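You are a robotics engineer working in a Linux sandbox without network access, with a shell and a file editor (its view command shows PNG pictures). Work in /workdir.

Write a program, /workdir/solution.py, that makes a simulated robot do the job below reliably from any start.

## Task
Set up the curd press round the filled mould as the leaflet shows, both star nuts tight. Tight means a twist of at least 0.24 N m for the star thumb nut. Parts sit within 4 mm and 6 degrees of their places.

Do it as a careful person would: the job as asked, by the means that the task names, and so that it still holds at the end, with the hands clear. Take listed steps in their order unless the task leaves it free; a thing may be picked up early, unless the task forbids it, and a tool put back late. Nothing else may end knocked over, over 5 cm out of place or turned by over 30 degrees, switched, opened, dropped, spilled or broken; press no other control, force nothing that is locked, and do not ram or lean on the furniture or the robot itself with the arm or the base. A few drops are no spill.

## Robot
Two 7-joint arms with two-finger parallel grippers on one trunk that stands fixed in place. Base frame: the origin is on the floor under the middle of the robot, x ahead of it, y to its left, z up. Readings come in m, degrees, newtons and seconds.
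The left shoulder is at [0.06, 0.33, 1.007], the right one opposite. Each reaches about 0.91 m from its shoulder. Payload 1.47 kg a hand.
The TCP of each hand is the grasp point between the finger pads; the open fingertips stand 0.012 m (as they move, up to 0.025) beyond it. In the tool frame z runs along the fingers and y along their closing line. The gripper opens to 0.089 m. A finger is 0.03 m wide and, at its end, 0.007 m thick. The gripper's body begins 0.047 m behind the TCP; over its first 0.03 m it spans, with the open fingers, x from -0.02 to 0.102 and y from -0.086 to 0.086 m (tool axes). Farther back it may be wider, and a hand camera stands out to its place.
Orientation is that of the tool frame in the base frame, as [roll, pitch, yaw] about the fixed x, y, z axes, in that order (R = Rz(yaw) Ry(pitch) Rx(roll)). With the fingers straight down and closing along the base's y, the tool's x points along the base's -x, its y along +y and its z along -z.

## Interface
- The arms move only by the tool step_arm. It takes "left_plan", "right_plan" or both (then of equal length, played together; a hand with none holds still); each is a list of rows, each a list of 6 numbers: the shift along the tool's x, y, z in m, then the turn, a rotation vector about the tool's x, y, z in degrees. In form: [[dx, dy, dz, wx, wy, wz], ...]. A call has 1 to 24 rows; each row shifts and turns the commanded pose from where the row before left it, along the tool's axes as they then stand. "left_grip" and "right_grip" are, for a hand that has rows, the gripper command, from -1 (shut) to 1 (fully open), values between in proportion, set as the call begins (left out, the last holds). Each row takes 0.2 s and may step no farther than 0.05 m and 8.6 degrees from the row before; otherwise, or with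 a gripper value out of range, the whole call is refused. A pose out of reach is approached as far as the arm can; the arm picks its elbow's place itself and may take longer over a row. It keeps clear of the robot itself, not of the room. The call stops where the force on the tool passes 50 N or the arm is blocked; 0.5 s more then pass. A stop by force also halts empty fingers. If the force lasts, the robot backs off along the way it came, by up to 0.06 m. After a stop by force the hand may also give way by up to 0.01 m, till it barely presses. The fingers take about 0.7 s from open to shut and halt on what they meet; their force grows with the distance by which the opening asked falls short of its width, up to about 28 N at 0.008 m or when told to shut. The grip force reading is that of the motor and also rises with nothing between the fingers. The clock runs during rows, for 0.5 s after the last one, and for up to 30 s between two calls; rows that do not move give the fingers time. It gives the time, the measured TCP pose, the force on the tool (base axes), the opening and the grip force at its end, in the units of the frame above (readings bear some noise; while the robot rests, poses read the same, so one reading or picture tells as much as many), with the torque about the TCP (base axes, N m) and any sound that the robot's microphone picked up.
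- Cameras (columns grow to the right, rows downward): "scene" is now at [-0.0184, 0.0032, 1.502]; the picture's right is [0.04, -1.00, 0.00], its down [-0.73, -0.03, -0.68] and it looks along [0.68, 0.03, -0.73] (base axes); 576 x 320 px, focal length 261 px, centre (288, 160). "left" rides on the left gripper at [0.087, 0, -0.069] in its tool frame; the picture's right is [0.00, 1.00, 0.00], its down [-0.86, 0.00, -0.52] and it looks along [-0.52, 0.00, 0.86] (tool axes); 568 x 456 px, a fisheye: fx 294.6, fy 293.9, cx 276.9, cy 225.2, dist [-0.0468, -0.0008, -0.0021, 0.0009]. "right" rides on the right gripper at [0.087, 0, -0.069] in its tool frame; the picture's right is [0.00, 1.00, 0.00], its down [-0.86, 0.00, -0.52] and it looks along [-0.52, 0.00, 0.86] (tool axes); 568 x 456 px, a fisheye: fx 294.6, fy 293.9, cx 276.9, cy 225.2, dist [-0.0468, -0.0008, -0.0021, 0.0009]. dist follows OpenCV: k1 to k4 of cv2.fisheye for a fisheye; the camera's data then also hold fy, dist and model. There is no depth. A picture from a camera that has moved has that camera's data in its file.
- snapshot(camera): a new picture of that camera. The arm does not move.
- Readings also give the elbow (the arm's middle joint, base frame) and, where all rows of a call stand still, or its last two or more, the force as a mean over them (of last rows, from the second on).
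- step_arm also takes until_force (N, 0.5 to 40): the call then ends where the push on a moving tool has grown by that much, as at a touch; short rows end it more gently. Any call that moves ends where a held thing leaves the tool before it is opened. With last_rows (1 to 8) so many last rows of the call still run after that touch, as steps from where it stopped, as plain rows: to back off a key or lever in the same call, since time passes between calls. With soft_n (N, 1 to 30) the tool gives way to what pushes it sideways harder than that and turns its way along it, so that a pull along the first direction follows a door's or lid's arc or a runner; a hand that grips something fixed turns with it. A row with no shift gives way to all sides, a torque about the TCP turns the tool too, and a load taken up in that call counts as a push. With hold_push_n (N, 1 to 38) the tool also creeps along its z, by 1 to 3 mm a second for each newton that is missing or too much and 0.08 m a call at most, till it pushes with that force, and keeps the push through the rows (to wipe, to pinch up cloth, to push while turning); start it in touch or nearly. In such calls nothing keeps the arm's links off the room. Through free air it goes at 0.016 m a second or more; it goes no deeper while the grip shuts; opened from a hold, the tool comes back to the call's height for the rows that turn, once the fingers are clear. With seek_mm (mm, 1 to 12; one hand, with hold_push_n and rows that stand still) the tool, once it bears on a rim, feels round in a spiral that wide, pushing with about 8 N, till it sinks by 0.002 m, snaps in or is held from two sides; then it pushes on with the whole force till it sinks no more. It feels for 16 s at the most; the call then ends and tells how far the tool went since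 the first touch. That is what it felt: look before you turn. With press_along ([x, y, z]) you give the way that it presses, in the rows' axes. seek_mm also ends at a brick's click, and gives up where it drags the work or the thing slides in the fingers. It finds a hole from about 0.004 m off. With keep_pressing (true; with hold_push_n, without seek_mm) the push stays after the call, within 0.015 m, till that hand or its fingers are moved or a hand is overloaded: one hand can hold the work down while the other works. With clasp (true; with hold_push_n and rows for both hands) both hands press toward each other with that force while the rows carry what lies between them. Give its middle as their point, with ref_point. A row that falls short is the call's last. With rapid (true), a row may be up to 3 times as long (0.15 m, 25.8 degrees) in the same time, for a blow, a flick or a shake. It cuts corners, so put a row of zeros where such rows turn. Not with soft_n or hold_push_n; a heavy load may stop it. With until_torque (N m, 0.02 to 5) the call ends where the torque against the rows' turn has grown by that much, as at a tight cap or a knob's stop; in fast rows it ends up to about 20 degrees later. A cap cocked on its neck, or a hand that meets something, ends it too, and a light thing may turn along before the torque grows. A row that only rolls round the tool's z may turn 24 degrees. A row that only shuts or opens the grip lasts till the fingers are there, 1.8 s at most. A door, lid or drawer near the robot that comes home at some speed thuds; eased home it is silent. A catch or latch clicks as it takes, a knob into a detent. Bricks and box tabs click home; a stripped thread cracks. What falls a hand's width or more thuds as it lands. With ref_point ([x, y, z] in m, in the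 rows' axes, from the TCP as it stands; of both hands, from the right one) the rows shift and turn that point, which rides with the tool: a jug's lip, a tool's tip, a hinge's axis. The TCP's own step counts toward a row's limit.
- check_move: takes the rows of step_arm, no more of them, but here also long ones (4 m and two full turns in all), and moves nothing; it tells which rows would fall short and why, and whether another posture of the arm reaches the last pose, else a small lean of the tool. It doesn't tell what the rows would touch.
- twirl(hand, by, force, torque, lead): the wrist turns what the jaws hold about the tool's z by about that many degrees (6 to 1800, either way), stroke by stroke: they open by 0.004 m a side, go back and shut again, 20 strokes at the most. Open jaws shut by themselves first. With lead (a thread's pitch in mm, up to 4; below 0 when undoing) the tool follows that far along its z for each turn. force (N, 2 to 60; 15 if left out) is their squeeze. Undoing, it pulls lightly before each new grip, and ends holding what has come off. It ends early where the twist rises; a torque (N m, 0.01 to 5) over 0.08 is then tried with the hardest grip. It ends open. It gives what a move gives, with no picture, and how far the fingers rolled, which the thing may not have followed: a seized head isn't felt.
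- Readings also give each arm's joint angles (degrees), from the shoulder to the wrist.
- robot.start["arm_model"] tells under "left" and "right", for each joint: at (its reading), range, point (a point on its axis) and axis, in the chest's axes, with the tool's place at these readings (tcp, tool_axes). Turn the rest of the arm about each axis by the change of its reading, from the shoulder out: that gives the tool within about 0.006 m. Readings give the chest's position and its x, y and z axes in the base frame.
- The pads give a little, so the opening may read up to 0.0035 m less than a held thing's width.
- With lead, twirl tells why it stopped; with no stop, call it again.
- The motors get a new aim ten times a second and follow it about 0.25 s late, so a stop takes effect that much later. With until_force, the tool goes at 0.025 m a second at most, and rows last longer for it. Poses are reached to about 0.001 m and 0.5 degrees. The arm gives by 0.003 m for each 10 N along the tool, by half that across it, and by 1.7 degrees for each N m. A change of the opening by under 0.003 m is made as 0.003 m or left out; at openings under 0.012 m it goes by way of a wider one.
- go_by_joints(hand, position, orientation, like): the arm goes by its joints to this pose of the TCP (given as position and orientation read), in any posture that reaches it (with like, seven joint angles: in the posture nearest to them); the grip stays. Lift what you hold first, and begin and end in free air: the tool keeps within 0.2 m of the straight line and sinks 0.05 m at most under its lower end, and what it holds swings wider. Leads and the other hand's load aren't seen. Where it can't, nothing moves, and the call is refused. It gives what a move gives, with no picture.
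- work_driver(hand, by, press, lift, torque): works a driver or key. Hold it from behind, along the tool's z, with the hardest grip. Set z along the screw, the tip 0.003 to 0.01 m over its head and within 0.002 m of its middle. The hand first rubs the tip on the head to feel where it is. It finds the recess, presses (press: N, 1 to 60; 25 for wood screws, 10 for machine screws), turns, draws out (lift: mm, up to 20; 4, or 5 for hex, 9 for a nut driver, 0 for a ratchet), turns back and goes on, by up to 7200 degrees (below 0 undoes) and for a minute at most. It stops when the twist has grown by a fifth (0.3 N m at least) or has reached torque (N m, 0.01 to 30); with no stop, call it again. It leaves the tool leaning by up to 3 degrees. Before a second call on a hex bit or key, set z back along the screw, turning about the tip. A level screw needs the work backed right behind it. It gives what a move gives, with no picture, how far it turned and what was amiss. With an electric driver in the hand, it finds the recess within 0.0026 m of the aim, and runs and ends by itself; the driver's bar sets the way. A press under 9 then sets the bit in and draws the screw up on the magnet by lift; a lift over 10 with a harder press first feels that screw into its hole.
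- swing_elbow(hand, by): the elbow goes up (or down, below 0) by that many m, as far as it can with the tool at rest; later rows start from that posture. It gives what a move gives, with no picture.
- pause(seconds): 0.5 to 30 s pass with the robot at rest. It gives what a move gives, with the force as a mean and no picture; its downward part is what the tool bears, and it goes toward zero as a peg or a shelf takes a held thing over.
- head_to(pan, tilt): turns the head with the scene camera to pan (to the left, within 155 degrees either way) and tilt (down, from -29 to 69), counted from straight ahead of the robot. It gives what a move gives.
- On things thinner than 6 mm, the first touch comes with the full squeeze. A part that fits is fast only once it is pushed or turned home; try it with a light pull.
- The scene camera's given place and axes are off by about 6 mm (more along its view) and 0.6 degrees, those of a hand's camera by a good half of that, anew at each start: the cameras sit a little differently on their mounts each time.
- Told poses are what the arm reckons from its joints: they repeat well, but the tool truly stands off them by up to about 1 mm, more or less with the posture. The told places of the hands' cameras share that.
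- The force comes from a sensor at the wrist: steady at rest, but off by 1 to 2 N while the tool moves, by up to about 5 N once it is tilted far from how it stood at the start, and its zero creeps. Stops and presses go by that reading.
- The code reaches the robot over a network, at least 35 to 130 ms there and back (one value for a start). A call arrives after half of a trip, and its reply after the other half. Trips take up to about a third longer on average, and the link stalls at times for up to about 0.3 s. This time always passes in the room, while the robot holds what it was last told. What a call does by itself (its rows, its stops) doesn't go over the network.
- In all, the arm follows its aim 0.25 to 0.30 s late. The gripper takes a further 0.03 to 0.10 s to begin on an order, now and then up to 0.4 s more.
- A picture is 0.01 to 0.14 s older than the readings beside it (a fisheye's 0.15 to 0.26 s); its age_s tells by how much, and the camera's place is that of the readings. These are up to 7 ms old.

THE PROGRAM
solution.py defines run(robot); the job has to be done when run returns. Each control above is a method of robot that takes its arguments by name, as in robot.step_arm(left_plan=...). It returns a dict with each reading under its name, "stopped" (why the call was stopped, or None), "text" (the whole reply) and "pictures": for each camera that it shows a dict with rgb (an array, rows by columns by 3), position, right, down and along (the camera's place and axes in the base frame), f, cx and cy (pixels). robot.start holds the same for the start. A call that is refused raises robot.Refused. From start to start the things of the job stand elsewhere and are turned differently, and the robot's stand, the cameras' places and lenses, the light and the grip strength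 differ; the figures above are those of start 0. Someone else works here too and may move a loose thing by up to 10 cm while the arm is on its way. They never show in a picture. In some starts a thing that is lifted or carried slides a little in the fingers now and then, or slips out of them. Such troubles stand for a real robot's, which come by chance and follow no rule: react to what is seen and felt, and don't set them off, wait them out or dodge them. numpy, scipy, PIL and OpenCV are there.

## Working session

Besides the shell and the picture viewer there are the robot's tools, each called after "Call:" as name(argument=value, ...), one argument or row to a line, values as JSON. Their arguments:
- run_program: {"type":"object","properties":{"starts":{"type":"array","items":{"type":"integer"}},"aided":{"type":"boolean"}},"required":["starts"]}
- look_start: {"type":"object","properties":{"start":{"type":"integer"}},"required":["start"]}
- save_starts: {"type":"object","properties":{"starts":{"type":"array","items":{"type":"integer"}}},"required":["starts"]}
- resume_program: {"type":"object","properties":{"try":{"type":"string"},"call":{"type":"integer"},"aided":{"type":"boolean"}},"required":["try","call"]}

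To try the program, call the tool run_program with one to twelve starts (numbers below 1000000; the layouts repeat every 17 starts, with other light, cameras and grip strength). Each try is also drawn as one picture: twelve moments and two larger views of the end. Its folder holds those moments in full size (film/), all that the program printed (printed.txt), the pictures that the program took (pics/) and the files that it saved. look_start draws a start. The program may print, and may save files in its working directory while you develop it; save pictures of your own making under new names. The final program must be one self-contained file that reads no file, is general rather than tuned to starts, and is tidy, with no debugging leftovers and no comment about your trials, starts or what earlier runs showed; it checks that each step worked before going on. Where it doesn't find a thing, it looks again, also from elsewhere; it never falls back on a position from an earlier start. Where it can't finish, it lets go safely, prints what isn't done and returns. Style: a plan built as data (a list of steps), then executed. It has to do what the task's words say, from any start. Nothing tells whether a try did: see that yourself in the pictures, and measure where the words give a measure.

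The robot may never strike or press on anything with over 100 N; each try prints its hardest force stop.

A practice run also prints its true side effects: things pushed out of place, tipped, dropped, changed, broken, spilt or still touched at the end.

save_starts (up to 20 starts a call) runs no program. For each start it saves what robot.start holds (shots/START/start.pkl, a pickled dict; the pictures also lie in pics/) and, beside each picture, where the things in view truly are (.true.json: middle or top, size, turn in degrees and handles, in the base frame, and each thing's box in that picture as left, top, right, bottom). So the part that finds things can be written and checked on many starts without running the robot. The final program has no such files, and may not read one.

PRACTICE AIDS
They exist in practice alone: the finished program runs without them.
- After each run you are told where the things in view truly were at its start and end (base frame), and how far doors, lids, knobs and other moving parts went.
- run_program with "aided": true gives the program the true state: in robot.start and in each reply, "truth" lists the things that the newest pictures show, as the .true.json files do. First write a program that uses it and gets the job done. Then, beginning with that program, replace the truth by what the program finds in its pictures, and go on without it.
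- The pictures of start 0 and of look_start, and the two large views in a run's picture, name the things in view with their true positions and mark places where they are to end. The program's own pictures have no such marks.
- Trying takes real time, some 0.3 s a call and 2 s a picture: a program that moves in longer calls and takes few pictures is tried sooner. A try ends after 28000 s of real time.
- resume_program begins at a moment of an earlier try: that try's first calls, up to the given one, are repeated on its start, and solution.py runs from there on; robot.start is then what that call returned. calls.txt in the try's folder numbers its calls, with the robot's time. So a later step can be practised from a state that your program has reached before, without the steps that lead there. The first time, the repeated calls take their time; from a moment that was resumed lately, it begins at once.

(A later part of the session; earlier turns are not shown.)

```bash
cd /workdir && cat src/c_vision.py src/d_scene.py
```

```text
# ---------------------------------------------------------------- pictures and outline fitting

# Mean and spread of log(red / green), log(green / blue) and log brightness, measured from the board's own.
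COLOURS = {
    "buff": [((0, 0, -0.05), (0.04, 0.04, 0.15))],
    "red wood": [((0.22, 0.04, -0.3), (0.11, 0.08, 0.3))],
    "pale wood": [((-0.05, 0.01, 0.3), (0.05, 0.04, 0.12)), ((0.01, 0.11, 0.08), (0.04, 0.05, 0.13)),
                  ((0.11, 0.22, -0.17), (0.05, 0.04, 0.15))],
    "brass": [((0.04, 0.38, -0.2), (0.08, 0.11, 0.3)), ((0.18, 0.68, -0.95), (0.1, 0.18, 0.35))],
    "green": [((-0.35, 0.08, -0.1), (0.09, 0.09, 0.3))],
    "blue": [((-0.47, -0.47, -0.05), (0.13, 0.11, 0.3))],
    "black": [((-0.11, -0.22, -1.1), (0.08, 0.09, 0.35))],
    "white": [((-0.13, -0.21, 0.3), (0.04, 0.07, 0.25))],
}

# How far a fit may be expected to shift (x, y, z) and turn (about x, y, z) a part.
LEVEL = (0.01, 0.01, 0, 0, 0, 5)
FREE = (0.01, 0.01, 0.004, 10, 10, 10)


def shades(rgb):
    red, green, blue = np.moveaxis(np.log(rgb + 8), -1, 0)
    return np.stack([red - green, green - blue, (red + green + blue) / 3], -1)


def sample(image, pixels):
    return cv2.remap(image, pixels.astype(np.float32), None, cv2.INTER_LINEAR, borderMode=cv2.BORDER_REPLICATE)


def contrast(slope):
    return slope ** 2 / (slope ** 2 + 6 ** 2)


class View:
    """A hand camera's picture, with the camera's pose put right by the correction of its mount."""

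    def __init__(self, picture, tool, opening, mount):
        u, _, v = np.linalg.svd(np.array([picture["right"], picture["down"], picture["along"]], float).T)
        self.told, self.tool, self.opening = pose(picture["position"], u @ v), tool, opening
        self.camera = self.told @ mount
        self.focal = np.array([picture["f"], picture["fy"]])
        self.centre = np.array([picture["cx"], picture["cy"]])
        self.lens = np.r_[picture["dist"][::-1], 1]
        self.image = cv2.GaussianBlur(picture["rgb"].astype(np.float32), (0, 0), 0.7)
        self.board_shade = None

    @property
    def eye(self):
        return self.camera[:3, 3]

    @cached_property
    def grain(self):
        """The edges' strength and doubled direction at each pixel."""
        gx, gy = (cv2.Sobel(self.image, -1, i, 1 - i) / 8 for i in (1, 0))
        tensor = np.dstack([(gx * gx - gy * gy).sum(2), 2 * (gx * gy).sum(2)])
        size = norm(tensor, axis=2, keepdims=True) + 1e-6
        return tensor / size * contrast(np.sqrt(size))

    @cached_property
    def colours(self):
        """For each colour, how likely each pixel is to have it."""
        picture = shades(self.image) - self.board_shade
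        odds = {name: sum(np.exp(-(((picture - mean) / spread) ** 2).sum(2) / 2) / np.sqrt(spread.prod())
                          for mean, spread in np.float32(variants)) for name, variants in COLOURS.items()}
        total = sum(odds.values()) + 1e-4
        return {name: share / total for name, share in odds.items()}

    @cached_property
    def free(self):
        """The pixels that the hand leaves free."""
        rows, columns = np.indices(self.image.shape[:2])
        mask = self.frames(np.dstack([columns, rows])).astype(np.float32)
        balls = finger_balls(self.opening)
        centres = carry(self.tool, balls[:, :3])
        for pixel, size in zip(self.project(centres), (balls[:, 3] + 0.003) / norm(centres - self.eye, axis=1)):
            cv2.circle(mask, [int(value) for value in pixel], int(1.1 * size * self.focal[0]), 0, -1)
        return mask

    def balance(self, points, former):
        """Takes the commonest light shade at the points as the board's, or the former one if few of them show."""
        pixels = self.project(points)[None]
        samples = shades(sample(self.image, pixels)[sample(self.free, pixels) > 0.5])
        self.board_shade = former
        if len(samples) > 60:
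            alike = norm(samples[:, None, :2] - samples[::5, :2], axis=2) < 0.04
            lightness = np.exp(2 * np.minimum(samples[:, 2], np.percentile(samples[:, 2], 65)))
            self.board_shade = np.median(samples[alike[:, (lightness @ alike).argmax()]], 0)
        return self.board_shade

    def project(self, points):
        local = (points - self.eye) @ self.camera[:3, :3]
        off_axis = np.hypot(local[..., 0], local[..., 1]) + 1e-12
        angle = np.arctan2(off_axis, local[..., 2])
        scale = angle * np.polyval(self.lens, angle ** 2) / off_axis
        return local[..., :2] * scale[..., None] * self.focal + self.centre

    def frames(self, pixels):
        inside = (pixels > 5) & (pixels < [self.image.shape[1] - 6, self.centre[1] + 0.5 * self.focal[1]])
        return inside.all(-1) & (norm(pixels - self.centre, axis=-1) < 0.95 * self.focal[0])

    def sees(self, points, parts):
        """Which points are in the picture and hidden neither by the hand nor by a part."""
        seen = self.frames(self.project(points))
        balls, ray = finger_balls(self.opening), points - self.eye
        centres, length = carry(self.tool, balls[:, :3]) - self.eye, norm(ray, axis=1, keepdims=True)
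        along = ray @ centres.T / length
        passes = (centres ** 2).sum(1) - along ** 2 < (balls[:, 3] + 0.0015) ** 2
        seen &= ~(passes & (along < length + 0.002)).any(1)
        for part in parts:
            seen &= ~part.hides(points, self.eye)
        return seen

    def screens(self, part, others):
        """The parts that may stand between the eye and a part."""
        ray = self.eye - part.middle
        for other in others:
            offset = other.middle - part.middle
            gap = norm(offset - ray * np.clip(offset @ ray / (ray @ ray), 0, 1))
            if other is not part and gap < part.shape.bound + other.shape.bound:
                yield other

    def outline(self, part, others):
        """The points and tangents of the part's visible edges."""
        points, tangents = part.shape.edges(carry(inverse(part.pose), self.eye))
        points, tangents = carry(part.pose, points), tangents @ part.pose[:3, :3].T
        seen = self.sees(points, [part, *self.screens(part, others)])
        return points[seen], tangents[seen]

    def trace(self, points, tangents):
        """Pixels of edge points, the edges' normals and lengths there, and how the pixels move with the points."""
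        pixels = self.project(points)
        flow = (self.project(points[:, None] + 1e-5 * np.eye(3)) - pixels[:, None]) / 1e-5
        along = np.einsum("ni,nij->nj", tangents, flow)
        lengths = norm(along, axis=1).clip(1e-9)
        return pixels, along[:, ::-1] * [1, -1] / lengths[:, None], lengths, flow

    def agreement(self, pixels, normals):
        """How much of an edge with that normal the picture has at each pixel, from -1 to 1."""
        spot = np.clip(np.rint(pixels).astype(int), 0, np.array(self.image.shape[1::-1]) - 1)
        grain = self.grain[spot[..., 1], spot[..., 0]]
        return grain[..., 0] * (normals[:, 0] ** 2 - normals[:, 1] ** 2) + grain[..., 1] * 2 * normals.prod(1)

    def nearest_edges(self, pixels, normals, reach):
        """Distance along each normal to the likeliest edge within reach, and that edge's weight."""
        steps = np.arange(-2 * reach - 2, 2 * reach + 3) / 2
        line = pixels[:, None] + steps[:, None] * normals[:, None]
        aside = 0.8 * normals[:, None, ::-1] * [1, -1]
        slope = norm(np.gradient(sample(self.image, line + aside) + sample(self.image, line - aside), axis=1), axis=2)
        before, here, after = slope[:, :-2], slope[:, 1:-1], slope[:, 2:]
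        worth = ((here >= before) & (here > after)) * np.sqrt(here) * np.exp(-(steps[1:-1] / reach) ** 2)
        best = np.arange(len(pixels)), worth.argmax(1)
        fine = (before - after)[best] / np.minimum((before - 2 * here + after)[best], -1e-6) / 4
        return steps[1:-1][best[1]] + fine.clip(-0.5, 0.5), contrast(here[best]) * (worth[best] > 0)

    def equations(self, points, tangents, pivot, reach):
        """Weighted linear equations for the shift, and the turn about pivot, that put the points on edges."""
        if not len(points):
            return np.zeros((0, 7))
        pixels, normals, lengths, flow = self.trace(points, tangents)
        miss, weight = self.nearest_edges(pixels, normals, reach)
        pull = np.einsum("nij,nj->ni", flow, normals)
        weight = np.sqrt(weight * np.minimum(lengths / 4, 1) / (1 + (3 * miss / reach) ** 2))
        return np.c_[pull, np.radians(np.cross(points - pivot, pull)), miss] * weight[:, None]


def solve(equations, moved, freedom):
    """The least squares step, given how far the unknowns have moved already and how far they may."""
    a, b = equations[:, :-1] * freedom, equations[:, -1]
    return freedom * np.linalg.solve(a.T @ a + np.eye(len(freedom)), a.T @ b - moved / np.maximum(freedom, 1e-12))


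def nudged(frame, step, pivot):
    return shifted(turned(frame, step[3:], pivot), step[:3])


def match(part, views, others):
    """How well the part's outline agrees with the pictures (0 to 1), and for how many pixels it runs there."""
    total, length = 0, 15
    for view in views:
        pixels, normals, lengths, _ = view.trace(*view.outline(part, others))
        total, length = total + view.agreement(pixels, normals) @ lengths, length + lengths.sum()
    return total / length, length


def sweep(part, views, others, reach, turns=((0, 0, 0),), plane=np.eye(3)[:2], stride=1.3):
    """Moves the part to the best of all shifts in a plane, within reach, and of the given turns about its middle."""
    step = min(norm(view.eye - part.middle) / view.focal[0] for view in views) * stride
    line = np.arange(-int(reach / step), int(reach / step) + 1) * step
    shifts = lattice(line, line, 0).reshape(-1, 3)[:, :2] @ plane
    shifts = shifts[norm(shifts, axis=1) <= reach]
    best = -np.inf, part.pose
    for vector in turns:
        trial = Part(part.kind, turned(part.pose, vector, part.middle))
        total, length = -norm(shifts, axis=1), 15
        for view in views:
            points, tangents = view.outline(trial, [other for other in others if other is not part])
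            every = 1 + len(points) // 120
            pixels, normals, lengths, flow = view.trace(points[::every], tangents[::every] * every)
            total += view.agreement(pixels + np.tensordot(shifts, flow, (1, 1)), normals) @ lengths
            length += lengths.sum()
        if total.max() / length > best[0]:
            best = total.max() / length, shifted(trial.pose, shifts[total.argmax()])
    part.pose = best[1]
    return best[0]


def spins(part):
    """The turns about its own axis that a search for a roughly known part has to try."""
    period = part.shape.period
    return np.outer({0: [0], 180: np.arange(-3, 4, 1.5)}.get(period, np.arange(6) * period / 6), part.pose[:3, 2])


def fit(parts, views, others, freedom, reaches=(4, 3, 3, 2, 2), axes=np.eye(3)):
    """Refines the pose of parts that move as one, with their freedom given in the axes."""
    moved, freedom, both = np.zeros(6), np.array(freedom), np.kron(np.eye(2), axes)
    for reach in reaches:
        pivot = parts[0].middle
        rows = np.vstack([view.equations(*view.outline(part, others), pivot, reach) for view in views for part in parts])
        step = solve(np.c_[rows[:, :6] @ both, rows[:, 6]], moved, freedom)
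        for part in parts:
            part.pose = nudged(part.pose, both @ step, pivot)
        moved += step


def finger_outline(view):
    """Points and tangents of the open fingers' outline as their own camera sees it."""
    half, tip = view.opening / 2, finger_reach(view.opening)
    lines = [((0.015, half + 0.007, tip - 0.006), (0.015, half + 0.007, tip - 0.03), 16),
             ((0.0135, half + 0.003, tip - 0.0008), (0.0135, half + 0.006, tip - 0.0008), 4),
             ((0.009, half, tip - 0.001), (-0.009, half, tip - 0.001), 12),
             ((-0.014, half, tip - 0.006), (-0.014, half, tip - 0.028), 12)]
    points = np.vstack([np.linspace(*line) for line in lines])
    tangents = np.vstack([np.tile(np.subtract(b, a) / n, (n, 1)) for a, b, n in lines])
    points, tangents = (np.vstack([rows, rows * [1, -1, 1]]) for rows in (points, tangents))
    return carry(view.tool, points), tangents @ view.tool[:3, :3].T


def spot_fingers(views):
    """A view that shows the dark fingers clearly, with the camera shifted so that they are where it shows them."""
    clear = copy.copy(views[0])
    clear.image = np.max([view.image for view in views], 0)
    points, tangents = finger_outline(clear)
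    across, along = np.arange(-0.012, 0.0121, 0.0008), np.arange(-0.018, 0.0181, 0.0012)
    shifts = np.array(list(itertools.product(across, across, along))) @ clear.camera[:3, :3].T
    normals = clear.trace(points, tangents)[1]
    scores = [clear.agreement(clear.project(points - chunk[:, None]), normals).mean(1) for chunk in np.array_split(shifts, 30)]
    clear.camera = shifted(clear.camera, shifts[np.concatenate(scores).argmax()])
    return clear


def calibrate(fingers, views, parts):
    """The correction of a camera's mount that fits its pictures to the fingers and to parts that lie level."""
    parts = [copy.copy(part) for part in parts]
    mount = inverse(fingers.told) @ fingers.camera
    freedom = np.r_[0.01, 0.01, 0.01, [0.5 if parts else 0.1] * 2, 0.4, np.tile(LEVEL, len(parts))]
    moved = np.zeros(len(freedom))
    for reach in (4, 4, 3, 3, 2, 2):
        blocks = []
        for view, index in [(fingers, -1), *itertools.product(views, range(len(parts)))]:
            view.camera = view.told @ mount
            outline = finger_outline(view) if index < 0 else view.outline(parts[index], parts)
            rows = view.equations(*outline, view.eye, reach) * (3 if index < 0 else 1)
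            block = np.zeros((len(rows), len(freedom) + 1))
            block[:, :6], block[:, -1] = -rows[:, :6] @ np.kron(np.eye(2), view.camera[:3, :3]), rows[:, 6]
            if index >= 0:
                rows[:, 3:6] += np.radians(np.cross(view.eye - parts[index].middle, rows[:, :3]))
                block[:, 6 * index + 6:6 * index + 12] = rows[:, :6]
            blocks.append(block)
        step = solve(np.vstack(blocks), moved, freedom)
        mount, moved = mount @ pose(step[:3], turn(step[3:6])), moved + step
        for part, own in zip(parts, step[6:].reshape(-1, 6)):
            part.pose = nudged(part.pose, own, part.middle)
    for view in (fingers, *views):
        view.camera = view.told @ mount
    return mount


# ---------------------------------------------------------------- finding the parts

CELL = 0.0025
TABLE_XS, TABLE_YS = np.arange(0.48, 0.96, CELL), np.arange(-0.7, 0.7, CELL)
FLOORS = {"board": TABLE_TOP, "base": BOARD_TOP}
ROCKING = ("bar", "collar", "nut")
LEAST_LIKENESS = 0.3


def colour_shares(part, views, others):
    """For each point of the part's body that is in sight, how likely it is to show the part's colour."""
    points = carry(part.pose, part.shape.core)
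    return np.concatenate([sample(view.colours[part.shape.colour], view.project(points)[None])
                           [0, view.sees(points, view.screens(part, others))] for view in views])


def likeness(part, views, others):
    """How much the pictures look like the part in its pose (0 to 1), and the weight of that evidence."""
    shares = colour_shares(part, views, others)
    colour, (agreement, length) = np.sqrt(shares.sum() / (len(shares) + 3)), match(part, views, others)
    return colour * agreement, colour * (agreement - 0.2) * length


def facing(part, views, most=3):
    """The views that show the part best."""
    framed = [view for view in views if view.frames(view.project(part.middle))]
    return sorted(framed, key=lambda view: norm(view.eye - part.middle))[:most]


@dataclass
class Find:
    pose: np.ndarray
    likeness: float
    evidence: float


class Scene:
    """What is known of the parts."""

    def __init__(self):
        self.parts = []

    def named(self, kind):
        return [part for part in self.parts if part.kind == kind]

    def besides(self, *parts):
        return [other for other in self.parts if other not in parts]

    @property
    def press(self):
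        """The base and the parts that are seated on it."""
        return self.named("base") + [part for part in self.parts if part.seated]

    @property
    def loose(self):
        return self.besides(*self.named("board"), *self.press)

    @property
    def back(self):
        """The x of the board's far edge, behind which stand the leaflet and other people's things."""
        return min((board.pose[0, 3] + board.shape.half[0, 0] for board in self.named("board")), default=TABLE_XS[-1])

    def level(self, points, kind=None):
        """The height of the surface, of table, board or press, that a part of that kind would lie on at each point."""
        level = np.full(points.shape[:-1], FLOORS.get(kind, TABLE_TOP))
        for floor in self.named("board") + self.press if kind not in FLOORS else []:
            local, shape = carry(inverse(floor.pose), points), floor.shape
            for prism in np.flatnonzero((shape.half.max(1) > 0.02) & (shape.wall > 0.02)):
                over = shape.section(local[..., :2] - shape.at[prism], prism) < 0
                level = np.where(over, np.maximum(level, floor.pose[2, 3] + shape.top[prism]), level)
        return level

    def hovering(self, part):
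        """How far the part is above the height at which it would rest."""
        points = carry(part.pose, part.shape.rims)
        return (points[:, 2] - self.level(points, part.kind)).min()

    def resting(self, part):
        """The pose of the part stood upright on what is under it."""
        standing = Part(part.kind, upright(part.middle, bearing(part.pose[:3, 0])))
        return shifted(standing.pose, -UP * self.hovering(standing))

    def bare_board(self):
        """Points where the board's own colour is to be seen; till it is found, the middle of the table's front."""
        points = lattice(TABLE_XS[::3], TABLE_YS[::3], BOARD_TOP).reshape(-1, 3)
        if self.parts:
            return points[np.abs(self.level(points) - BOARD_TOP) < 0.003]
        return points[(np.abs(points[:, :2] - [0.725, -0.045]) < [0.135, 0.315]).all(1)]

    def hints(self, part, views):
        """Upright poses where the pictures show a patch of the part's colour and size, the likeliest first."""
        shape = part.shape
        ground = lattice(TABLE_XS, TABLE_YS, 0.0)
        ground[..., 2] = self.level(ground, part.kind)
        points = ground + UP * shape.top[shape.half.prod(1).argmax()]
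        shares = weights = 0
        for view in views:
            pixels = view.project(points)
            weight = sample(view.free, pixels) * (0.25 / norm(points - view.eye, axis=2)) ** 4
            shares, weights = shares + weight * sample(view.colours[shape.colour], pixels), weights + weight
        patch = (shares / (weights + 0.02)).astype(np.float32)
        line = np.arange(-int(shape.radius / CELL) - 4, int(shape.radius / CELL) + 5) * CELL
        yaws = np.arange(0, 180, 4) if shape.period == 180 and part.kind != "board" else [0]
        responses = []
        for yaw in yaws:
            local = carry(upright((0, 0, 0), -yaw), lattice(line, line, 0))
            outside = shape.section(local[..., None, :2] - shape.at).min(-1)
            inside, rim = outside < 0, (outside > 0.003) & (outside < 0.01)
            stencil = inside / inside.sum() - 0.6 * rim / rim.sum()
            responses.append(cv2.filter2D(patch, -1, stencil, borderType=cv2.BORDER_CONSTANT))
        best, turns = np.max(responses, 0) * (ground[..., 0] < self.back), np.argmax(responses, 0)
        while best.max() > 0.12:
            spot = np.unravel_index(best.argmax(), best.shape)
            hint = Part(part.kind, upright(ground[spot], yaws[turns[spot]]))
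            yield shifted(hint.pose, -UP * self.hovering(hint) * (not shape.tumbles))
            best[norm((ground - ground[spot])[..., :2], axis=2) < 1.3 * shape.radius] = 0

    def attitudes(self, guess, views, others):
        """The likeliest tilted, lying or overturned poses of a part near a guess."""
        trials = []
        for tilt in range(15, 91 if guess.shape.reversible else 181, 15):
            for way in np.linspace(0, 360, 1 + int(20 * np.sin(np.radians(tilt))), endpoint=False):
                trial = Part(guess.kind, turned(guess.pose, tilt * toward(way), guess.middle))
                trial.pose = shifted(trial.pose, -UP * self.hovering(trial))
                trials.append((sweep(trial, views, others, 0.005 + guess.shape.bound / 3, spins(trial)[::2], stride=2), trial))
        return [trial for _, trial in sorted(trials, key=lambda find: -find[0])[:12]]

    def refine(self, trial, views, others, reach):
        """Fits a part to the pictures near its pose, and stands it on its floor if it is all but standing there."""
        sweep(trial, views, others, reach, spins(trial))
        fit([trial], views, others, FREE if len(views) > 1 and trial.kind not in FLOORS else LEVEL)
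        if trial.shape.reversible and trial.tilt > 90:
            trial.pose = trial.pose @ trial.shape.flip
        standing = Part(trial.kind, upright(trial.middle - UP * trial.shape.height / 2, bearing(trial.pose[:3, 0])))
        lean = np.abs(carry(standing.pose, trial.shape.points) - carry(trial.pose, trial.shape.points))[:, 2].max()
        gap = self.hovering(standing)
        if lean < 0.002 + trial.shape.radius / 30 and abs(gap) < 0.004:
            trial.pose = shifted(standing.pose, -UP * gap)
            fit([trial], views, others, LEVEL, (3, 2, 2))

    def weigh(self, trial, views, others):
        """A find, with its evidence lessened if it hovers or lies upside down."""
        like, evidence = likeness(trial, views, others)
        evidence *= max(0.7, 1 - (self.hovering(trial) / 0.008) ** 2) * np.interp(trial.tilt, (0, 5, 110, 140), (1.05, 1, 1, 0.85))
        return Find(trial.pose, like, evidence)

    def find(self, part, views, thorough=False):
        """Seeks the part all over the pictures; gives its best find and those of other attitudes, best first."""
        others, spots = self.besides(part), []
        former = [part.pose] if part.pose is not None else []
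        for start in itertools.chain(former, itertools.islice(self.hints(part, views), 4)):
            trial = Part(part.kind, start)
            shown, core = facing(trial, views), carry(start, part.shape.core)
            if shown and all((other.distance(core) < 0).mean() < 0.25 for other in others if other.kind != "board"):
                colour = colour_shares(trial, shown, others).sum() / len(shown)
                self.refine(trial, shown, others, 0.008 + part.shape.height / 10)
                spots.append((colour, start, shown, [self.weigh(trial, shown, others)]))
        if part.shape.tumbles and (thorough or all(finds[0].likeness < 0.5 for *_, finds in spots)):
            tried = []
            for colour, start, shown, finds in sorted(spots, key=lambda spot: -spot[0] - 100 * spot[3][0].likeness):
                guess = Part(part.kind, upright(Part(part.kind, start).middle - UP * part.shape.height / 2))
                if colour > 20 and len(tried) < 2 and all(norm(guess.middle - middle) > 0.008 for middle in tried):
                    tried.append(guess.middle)
                    for trial in self.attitudes(guess, shown, others):
                        self.refine(trial, shown, others, 0.004)
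                        finds.append(self.weigh(trial, shown, others))
        ranked = [sorted(finds, key=lambda find: -find.evidence) for *_, finds in spots]
        ranked = [finds for finds in ranked if finds[0].likeness > LEAST_LIKENESS]
        best = max(ranked, key=lambda finds: finds[0].likeness, default=[])
        nearby = [find for finds in ranked for find in finds if norm(find.pose[:3, 3] - best[0].pose[:3, 3]) < 2.2 * part.shape.bound]
        return sorted(nearby, key=lambda find: -find.evidence)

    def track_press(self, views, freedom=LEVEL):
        """Fits the press, as one, to the pictures; tells whether they show it where it was."""
        base, firm = self.press[0], [part for part in self.press if part.kind not in ROCKING]
        before = base.pose
        fit(firm, views, self.parts, freedom, (6, 4, 3, 2, 2))
        for part in self.press[len(firm):]:
            part.pose = base.pose @ inverse(before) @ part.pose
        agreements, lengths = np.transpose([match(part, views, self.parts) for part in firm])
        return agreements @ lengths / lengths.sum() > LEAST_LIKENESS

    def absent(self, part, views):
        """Whether the pictures show the part's place without the part."""
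        shares = colour_shares(part, views, self.parts)
        return len(shares) > 0.7 * len(part.shape.core) and shares.mean() < 0.2
```

```bash
cd /workdir && cat src/e_planning.py src/f_hands.py
```

```text
# ---------------------------------------------------------------- reach, clearance, grasps and routes

SHOULDERS = {"left": np.array([0.06, 0.33, 1.007]), "right": np.array([0.06, -0.33, 1.007])}
UPPER_ARM, FOREARM = 0.2977, 0.3513
LONGEST_STRETCH, WIDEST_TWIST, LEAST_BEND = 0.635, 140, 17
EASY_GAP, ROUTE_GAP = 0.009, 0.02
LIFT = 0.045
CAMERA_PLACE, CAMERA_ALONG = (0.087, 0, -0.069), (-0.515, 0, 0.857)
METRES_PER_UNIT = np.array([1, 1, 1, 0.003, 0.004, 0.004])


@dataclass(frozen=True)
class Hold:
    """A way to hold a part: its width there, the play left on opening and the sites (x, y, heading) on it.

    lows are heights of the fingers' lowest point over the part's underside. Sites and lows are listed
    best first. A tilted pad touches the part at pad from its middle.
    """
    width: float
    play: float
    lows: tuple
    best_tilt: float
    sites: tuple = ((0, 0, 0),)
    tilts: range = range(-30, 71, 10)
    pad: float = -0.008

    def tool(self, site, low, tilt):
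        """The tool's pose in the part's frame."""
        touch = np.array([self.pad * np.clip(tilt / 25, -1, 1), 0, finger_reach(self.width) - 0.0035])
        height = low + 0.0035 + (0.0115 + touch[0] * np.sign(tilt)) * abs(np.sin(np.radians(tilt)))
        return tool_at([*site[:2], height, site[2], tilt, 0]) @ pose(-touch)


HOLDS = {
    "tray": [Hold(0.0028, 0.014, (0.0055,), 0, tuple((x, 0.0583, heading) for x in (0, 0.02, -0.02) for heading in (0, 180)))],
    "stand": [Hold(0.0081, 0.012, (0.0095, 0.013), 0, ((0, 0.0468, 0), (0, 0.0468, 180)))],
    "mould": [Hold(0.085, 0.004, (0.04,), 10)],
    "follower": [Hold(0.022, 0.012, (0.013, 0.018, 0.022), 10)],
    "block": [Hold(0.0415, 0.012, (0.016, 0.022), 10)],
    "bar": [Hold(0.032, 0.012, (0.0025,), 10, tuple((x, 0, 0) for x in (0, 0.025, -0.025)), range(-30, 61, 5))],
    "collar": [Hold(0.018, 0.012, (0.002, 0.005), 20), Hold(0.018, 0.012, (-0.011,), 0, tilts=range(55, 76, 5), pad=0.006)],
    "nut": [Hold(0.036, 0.012, (0.004, 0.008), 20)],
}


@dataclass
class Grasp:
    """The tool's pose in a part's frame, the opening that frees the part, and how far it falls when freed."""
    part: Part
    tool: np.ndarray
    width: float
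    opening: float
    fall: float

    @property
    def balls(self):
        """The hand with the part in it, as balls in the tool frame."""
        points = carry(inverse(self.tool), np.vstack([self.part.shape.rims[::2], self.part.shape.core[::3]]))
        return np.vstack([hand_balls(self.width), np.c_[points, np.zeros(len(points))]])


def grasps_on(part):
    """All grasps on a part, each with a cost for how much less sure it is than the best."""
    for hold in HOLDS[part.kind]:
        for site, low, tilt in itertools.product(hold.sites, hold.lows, hold.tilts):
            cost = ((tilt - hold.best_tilt) / 35) ** 2 + 0.6 * hold.lows.index(low) + 25 * abs(site[0])
            yield cost, Grasp(part, hold.tool(site, low, tilt), hold.width, hold.width + hold.play, max(0.002 - low, 0))


def equivalents(shape, frame):
    """The poses in which a shape fills the same room as in the given one."""
    yaws = np.array([0, 180]) if shape.period == 180 else bearing(frame[2, :3]) + np.arange(0, 360, 10)
    frames = frame @ upright((0, 0, 0), yaws)
    return np.vstack([frames, frames @ shape.flip]) if shape.reversible else frames


class Arm:
    """What one arm can reach, and how it gets there without touching anything."""

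    def __init__(self, side, scene):
        self.side, self.scene, self.shoulder = side, scene, SHOULDERS[side]
        self.outward = np.sign(self.shoulder[1])

    def limb(self, tools):
        """The wrist's place and the forearm's direction at each tool pose, with the elbow up."""
        behind, axis = carry(tools, (0, 0, -0.2466)), tools[..., :3, 2]
        forearm = behind - self.shoulder
        for _ in range(2):
            wrist = behind - 0.076 * across(forearm, axis)
            line, stretch = wrist - self.shoulder, norm(wrist - self.shoulder, axis=-1, keepdims=True)
            droop = 0.2225 + np.arccos(np.clip((stretch ** 2 + FOREARM ** 2 - UPPER_ARM ** 2) / (2 * stretch * FOREARM), -1, 1))
            forearm = np.cos(droop) * line / stretch + np.sin(droop) * across(-UP, line / stretch)
        return wrist, forearm

    def stretch(self, tools):
        return norm(self.limb(tools)[0] - self.shoulder, axis=-1)

    def wrist_angles(self, tools):
        """The sizes of the forearm's roll, the wrist's bend and the hand's roll."""
        (wrist, forearm), axis = self.limb(tools), tools[..., :3, 2]
        return (angle_between(across(axis, forearm), across(self.shoulder - wrist, forearm)),
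                angle_between(axis, forearm), angle_between(across(forearm, axis), tools[..., :3, 0]))

    def twist(self, tools):
        return wrap(bearing(tools[..., :3, 0]) - bearing(tools[..., :3, 3] - self.shoulder))

    def station(self, tool):
        """The tool's station, with the heading counted so that the wrist need not pass its stop."""
        station = station_of(tool)
        station[3] = bearing(tool[:3, 3] - self.shoulder) + self.twist(tool)
        return station

    def reaches(self, tools, allowance=0.0):
        """Which tool poses are in reach without the wrist folding over; the allowance widens the limits."""
        (forearm_roll, bend, hand_roll), give = self.wrist_angles(tools), 700 * allowance
        within = (self.stretch(tools) < LONGEST_STRETCH + allowance) & (forearm_roll < 100 + give) & (bend > LEAST_BEND - give)
        within &= np.maximum(np.abs(self.twist(tools)), hand_roll - 15) < WIDEST_TWIST + give
        return within & (tools[..., 2, 2] < -0.2) & (tools[..., 1, 3] * self.outward > -0.27 - allowance) & (tools[..., 0, 3] > 0.33)

    def clearance(self, tools, balls, obstacles):
        """The least gap, at each tool pose, between the balls with the forearm and the obstacles with the room."""
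        wrist, forearm = self.limb(tools)
        forearm = wrist[..., None, :] - forearm[..., None, :] * np.array([[0], [0.07], [0.14]])
        centres = np.concatenate([carry(tools, balls[:, :3]), forearm], -2)
        radii = np.r_[balls[:, 3], 0.055, 0.055, 0.055]
        gaps = np.minimum(centres[..., 2] - TABLE_TOP, self.scene.back + 0.02 - centres[..., 0])
        for part in obstacles:
            local, shape = carry(inverse(part.pose), centres), part.shape
            near = (np.hypot(local[..., 0], local[..., 1]) < shape.radius + radii + 0.04) & (local[..., 2] < shape.height + radii + 0.04)
            gaps[near] = np.minimum(gaps[near], shape.distance(local[near]))
        return np.minimum((gaps - radii).min(-1), 0.04)

    def descent_costs(self, tools, height, grasp, obstacles, margin=0.003):
        """The cost of going straight down from a height to each tool pose and working the fingers there."""
        rises = np.r_[0, 0.008, np.linspace(0.018, height, 2 + int(height / 0.03))]
        paths = shifted(tools[:, None], np.outer(rises, UP))
        costs, able = np.full(len(tools), np.inf), self.reaches(paths, -margin).all(1)
        gaps = self.clearance(paths[able], hand_balls(grasp.opening), obstacles)
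        shut = self.clearance(tools[able], finger_balls(grasp.width), obstacles)
        tightness = np.maximum(EASY_GAP - gaps[:, 1:].min(1), 0) / 0.004
        strain = np.maximum(self.stretch(paths[able, -1]) - 0.61, 0) / 0.03 + (self.twist(tools[able]) / 130) ** 2
        costs[able] = np.where(np.minimum(gaps.min(1), shut) > margin / 2, tightness ** 2 + strain, np.inf)
        return costs

    def taking_costs(self, tools, grasp, obstacles):
        """The cost of taking a part at each tool pose; the hand must not meet the part on its way down."""
        costs, balls = self.descent_costs(tools, LIFT, grasp, obstacles), hand_balls(grasp.opening)
        able = np.isfinite(costs)
        centres = carry(shifted(tools[able, None], np.outer([0, 0.008, 0.016, 0.025], UP)), balls[:, :3])
        gaps = (grasp.part.distance(centres) - balls[:, 3]).min((1, 2))
        costs[able] += np.where(gaps > 0.001, (station_of(tools[able])[:, 5] / 20) ** 2, np.inf)
        return costs

    def viewpoints(self, part):
        """Tool poses from which to see a part closely, each the best addition to those before it."""
        azimuth, shape = bearing(part.middle - self.shoulder), part.shape
        distances = 0.145 + 0.8 * shape.bound + np.array([0, 0.04, 0.09])
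        grid = np.array(list(itertools.product(distances, np.arange(-100, 101, 20), np.arange(-5, 71, 15))))
        tools = tool_at(np.c_[np.zeros((len(grid), 3)), azimuth + grid[:, 1], grid[:, 2], np.zeros(len(grid))])
        rays = carry(tools, CAMERA_ALONG)
        eyes = part.middle - rays * grid[:, :1]
        tools = shifted(tools, eyes - carry(tools, CAMERA_PLACE))
        able = self.reaches(tools, -0.005) & (self.clearance(tools, hand_balls(FULL_OPENING), self.scene.parts) > ROUTE_GAP)
        points = carry(part.pose, shape.points[::4])
        worth = np.full(len(grid), -np.inf)
        for i in np.flatnonzero(able):
            hidden = np.any([other.hides(points, eyes[i]) for other in self.scene.besides(part)], 0).mean()
            worth[i] = -2 * hidden - 7 * grid[i, 0] - abs(grid[i, 1]) / 250 - (angle_between(rays[i], -UP) / 60) ** 2
        novelty = np.zeros(len(grid))
        while np.isfinite(worth.max()):
            best = (worth + novelty).argmax()
            yield tools[best]
            apart = angle_between(rays, rays[best])
            novelty = np.minimum(novelty if novelty.any() else 1.5, apart / 35)
            worth[apart < 10] = -np.inf

    def route(self, start, goal, balls, obstacles):
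        """Legs from one tool pose to another, each as the station where it ends and its least gap; none if there is no way."""
        ends = np.array([self.station(start), self.station(goal)])
        end_gaps = self.clearance(tool_at(ends), balls, obstacles)
        allowance = max(0.003, self.stretch(tool_at(ends)).max() - LONGEST_STRETCH + 0.001)

        def gaps(stations):
            tools, away = tool_at(stations), norm((stations[:, None] - ends) * METRES_PER_UNIT, axis=2)
            needed = np.minimum((0.8 * end_gaps - 0.0005 + 0.2 * np.maximum(away - 0.03, 0)).min(1), ROUTE_GAP)
            gap = self.clearance(tools, balls, obstacles)
            return np.where((gap >= needed) & self.reaches(tools, allowance), gap, -np.inf)

        chance = np.random.default_rng(0)
        above = (ends[:, None] + np.outer([0.025, 0.05, 0.08, 0.12, 0.16, 0.2], np.eye(6)[2])).reshape(-1, 6)
        shares = chance.uniform(-0.2, 1.2, (260, 2)).clip(0, 1)[:, [0, 0, 0, 1, 1, 1]]
        strays = chance.normal((-0.03, 0, 0.05, 0, 0, 0), (0.06, 0.06, 0.07, 20, 0, 0), (260, 6)) * chance.uniform(0.2, 1.5, (260, 1))
        nodes = np.vstack([above, ends[0] + shares * (ends[1] - ends[0]) + strays])
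        nodes = np.vstack([ends, nodes[np.isfinite(gaps(nodes)) & (nodes[:, 2] < 1.12)][:110]])
        steps = (nodes[:, None] - nodes) * METRES_PER_UNIT
        lowness = np.clip((0.89 - nodes[:, 2]) / 0.08, 0, 1)
        costs = 0.04 + norm(steps, axis=2) + 2 * (lowness[:, None] + lowness) * norm(steps[..., :2], axis=2)
        checked = {}
        for _ in range(500):
            before = dijkstra(costs, indices=1, return_predecessors=True)[1]
            if before[0] < 0:
                break
            legs = [(0, before[0])]
            while legs[-1][1] != 1:
                legs.append((legs[-1][1], before[legs[-1][1]]))
            for a, b in set(legs) - set(checked):
                checked[a, b] = gaps(np.linspace(nodes[a], nodes[b], 3 + int(norm(steps[a, b]) / 0.01))).min()
                if np.isinf(checked[a, b]):
                    costs[a, b] = costs[b, a] = np.inf
            if all(np.isfinite(checked[leg]) for leg in legs):
                return [(nodes[b], checked[a, b]) for a, b in legs]
        return []


@dataclass
class Transfer:
    """An arm, its grasp, and the tool's poses where it takes the part and where it lets go."""
    arm: Arm
    grasp: Grasp
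    take: np.ndarray
    leave: np.ndarray


def plan_transfer(arms, part, goal, hover, obstacles):
    """The easiest way to bring a part to a goal, coming down on it from a height; None if there is none."""
    options, starts, goals = [], equivalents(part.shape, part.pose), equivalents(part.shape, goal)
    for arm, (cost, grasp) in itertools.product(arms, grasps_on(part)):
        takes, leaves = starts @ grasp.tool, shifted(goals @ grasp.tool, UP * grasp.fall)
        taking = arm.taking_costs(takes, grasp, obstacles)
        if np.isfinite(taking).any():
            leaving = arm.descent_costs(leaves, hover - grasp.fall, grasp, obstacles)
            costs = cost + taking[:, None] + leaving + np.abs(arm.twist(takes)[:, None] - arm.twist(leaves)) / 400
            i, j = np.unravel_index(costs.argmin(), costs.shape)
            if np.isfinite(costs[i, j]):
                options.append((costs[i, j], Transfer(arm, replace(grasp, tool=inverse(part.pose) @ takes[i]), takes[i], leaves[j])))
    for _, transfer in sorted(options, key=lambda option: option[0])[:4]:
        ends = shifted(transfer.take, UP * LIFT), shifted(transfer.leave, UP * (hover - transfer.grasp.fall))
        if transfer.arm.route(*ends, transfer.grasp.balls, obstacles):
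            return transfer
    return None


# ---------------------------------------------------------------- moving the hands

ROWS_PER_CALL = 24
FASTEST_PACE, CARRYING_PACE, FEELING_PACE = 0.04, 0.025, 0.0025
USUAL_BOARD_SHADE = np.float32([0.16, 0.26, 5])


class Hand(Arm):
    """An arm with its gripper and camera. aim is the pose commanded, tool the pose measured; a pace is in m a row."""

    def __init__(self, robot, side, scene):
        super().__init__(side, scene)
        self.robot, self.grasp, self.fingers = robot, None, None
        self.mount, self.board_shade = pose(), USUAL_BOARD_SHADE
        self.rest = tool_at([0.38, 0.52 * self.outward, 1.09, 0, 0, 0])
        self.read(robot.start)
        self.aim = self.tool

    @property
    def obstacles(self):
        return self.scene.besides(self.grasp and self.grasp.part)

    def read(self, reply):
        axes = Rotation.from_euler("xyz", reply[f"{self.side}_orientation"], degrees=True).as_matrix()
        self.tool, self.opening = pose(reply[f"{self.side}_position"], axes), reply[f"{self.side}_opening"]
        if self.grasp:
            self.grasp.part.pose = self.tool @ inverse(self.grasp.tool)

    def check_hold(self):
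        if self.grasp and self.opening < 0.4 * self.grasp.width:
            part, self.grasp = self.grasp.part, None
            part.pose = self.scene.resting(part)
            raise Trouble(f"the {part.kind} slipped out of the fingers")

    def play(self, tools, opening=None, **options):
        """Leads the tool through the poses, one a row; gives the reason if it was stopped on the way."""
        if opening is not None:
            options[f"{self.side}_grip"] = float(np.clip(2 * opening / FULL_OPENING - 1, -1, 1))
        for first in range(0, len(tools), ROWS_PER_CALL):
            poses = np.concatenate([[self.aim], tools[first:first + ROWS_PER_CALL]])
            steps = inverse(poses[:-1]) @ poses[1:]
            options[f"{self.side}_plan"] = np.c_[steps[:, :3, 3], turn_of(steps)].round(6).tolist()
            reply = self.robot.step_arm(**options)
            self.read(reply)
            self.aim = self.tool if reply["stopped"] else poses[-1]
            if reply["stopped"] and "left the tool" in reply["stopped"]:
                self.read(self.robot.pause(seconds=1))
            self.check_hold()
            if reply["stopped"]:
                return reply["stopped"]
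        return None

    def slide(self, station, pace, **options):
        """Goes straight to a station; gives the reason if it was stopped on the way."""
        start = self.station(self.aim)
        rows = max(norm(station[:3] - start[:3]) / pace, np.abs(station[3:] - start[3:]).sum() / min(8, 300 * pace))
        stop = self.play(tool_at(np.linspace(start, station, int(rows) + 2)[1:]), **options)
        if norm(self.tool[:3, 3] - self.aim[:3, 3]) > 0.004:
            self.aim = self.tool
            return stop or "the arm fell short"
        return stop

    def rise(self, height, pace=0.006, **options):
        return self.slide(self.station(shifted(self.aim, UP * height)), pace, **options)

    def sink(self, depth, force):
        """Goes down gently till the push has grown by the force; tells whether it has."""
        return bool(self.rise(-depth, FEELING_PACE, until_force=force))

    def seek(self):
        """Feels round for the seat on whose rim the held part bears, and presses it in."""
        self.play([self.aim] * 3, hold_push_n=4, seek_mm=5, press_along=(-UP @ self.aim[:3, :3]).round(4).tolist())
        self.aim = self.tool

    def travel(self, goal):
        """Goes to a tool pose by a way that keeps clear of everything."""
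        legs = self.route(self.aim, goal, self.grasp.balls if self.grasp else hand_balls(self.opening), self.obstacles)
        if not legs:
            raise Trouble(f"the {self.side} hand found no clear way")
        for station, gap in legs:
            stop = self.slide(station, np.clip(1.2 * gap, 0.008, CARRYING_PACE if self.grasp else FASTEST_PACE))
            if stop:
                raise Trouble(f"the {self.side} hand was stopped: {stop}")

    def settle(self, goal):
        """Brings the measured pose to a goal close by."""
        for share in (1, 0.7, 0.7, 0.7):
            shift, spin = (goal - self.tool)[:3, 3], turn_of(goal @ inverse(self.tool))
            if norm(shift[:2]) < 0.0004 and abs(shift[2]) < 0.0015 and norm(spin) < 0.4:
                break
            self.slide(self.station(nudged(self.aim, share * np.r_[shift, spin], self.aim[:3, 3])), 0.008)

    def set_fingers(self, opening):
        self.play([self.aim], opening)

    def look(self):
        self.read(self.robot.pause(seconds=0.5))
        self.check_hold()
        view = View(self.robot.snapshot(camera=self.side)["pictures"][self.side], self.tool, self.opening, self.mount)
        points = self.scene.bare_board()
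        self.board_shade = view.balance(points[view.sees(points, self.scene.parts[1:])], self.board_shade)
        return view

    def unfold(self):
        """Takes the arm from any posture, high over the table, into its resting one with the elbow up."""
        station = station_of(self.tool)
        self.play(tool_at(np.linspace(station, [min(station[0], 0.4), station[1], 1.1, *station[3:]], 12)[1:]))
        swing = -self.outward * bearing(self.rest[:3, 3] - self.shoulder)
        self.read(self.robot.go_by_joints(hand=self.side, position=self.rest[:3, 3].tolist(), orientation=[180, 0, 0],
                                          like=[swing, 0, 0, 100, 0, 80, swing]))
        self.aim = self.tool

    def park(self):
        if norm(self.tool[:3, 3] - self.rest[:3, 3]) > 0.01:
            self.travel(self.rest)
```

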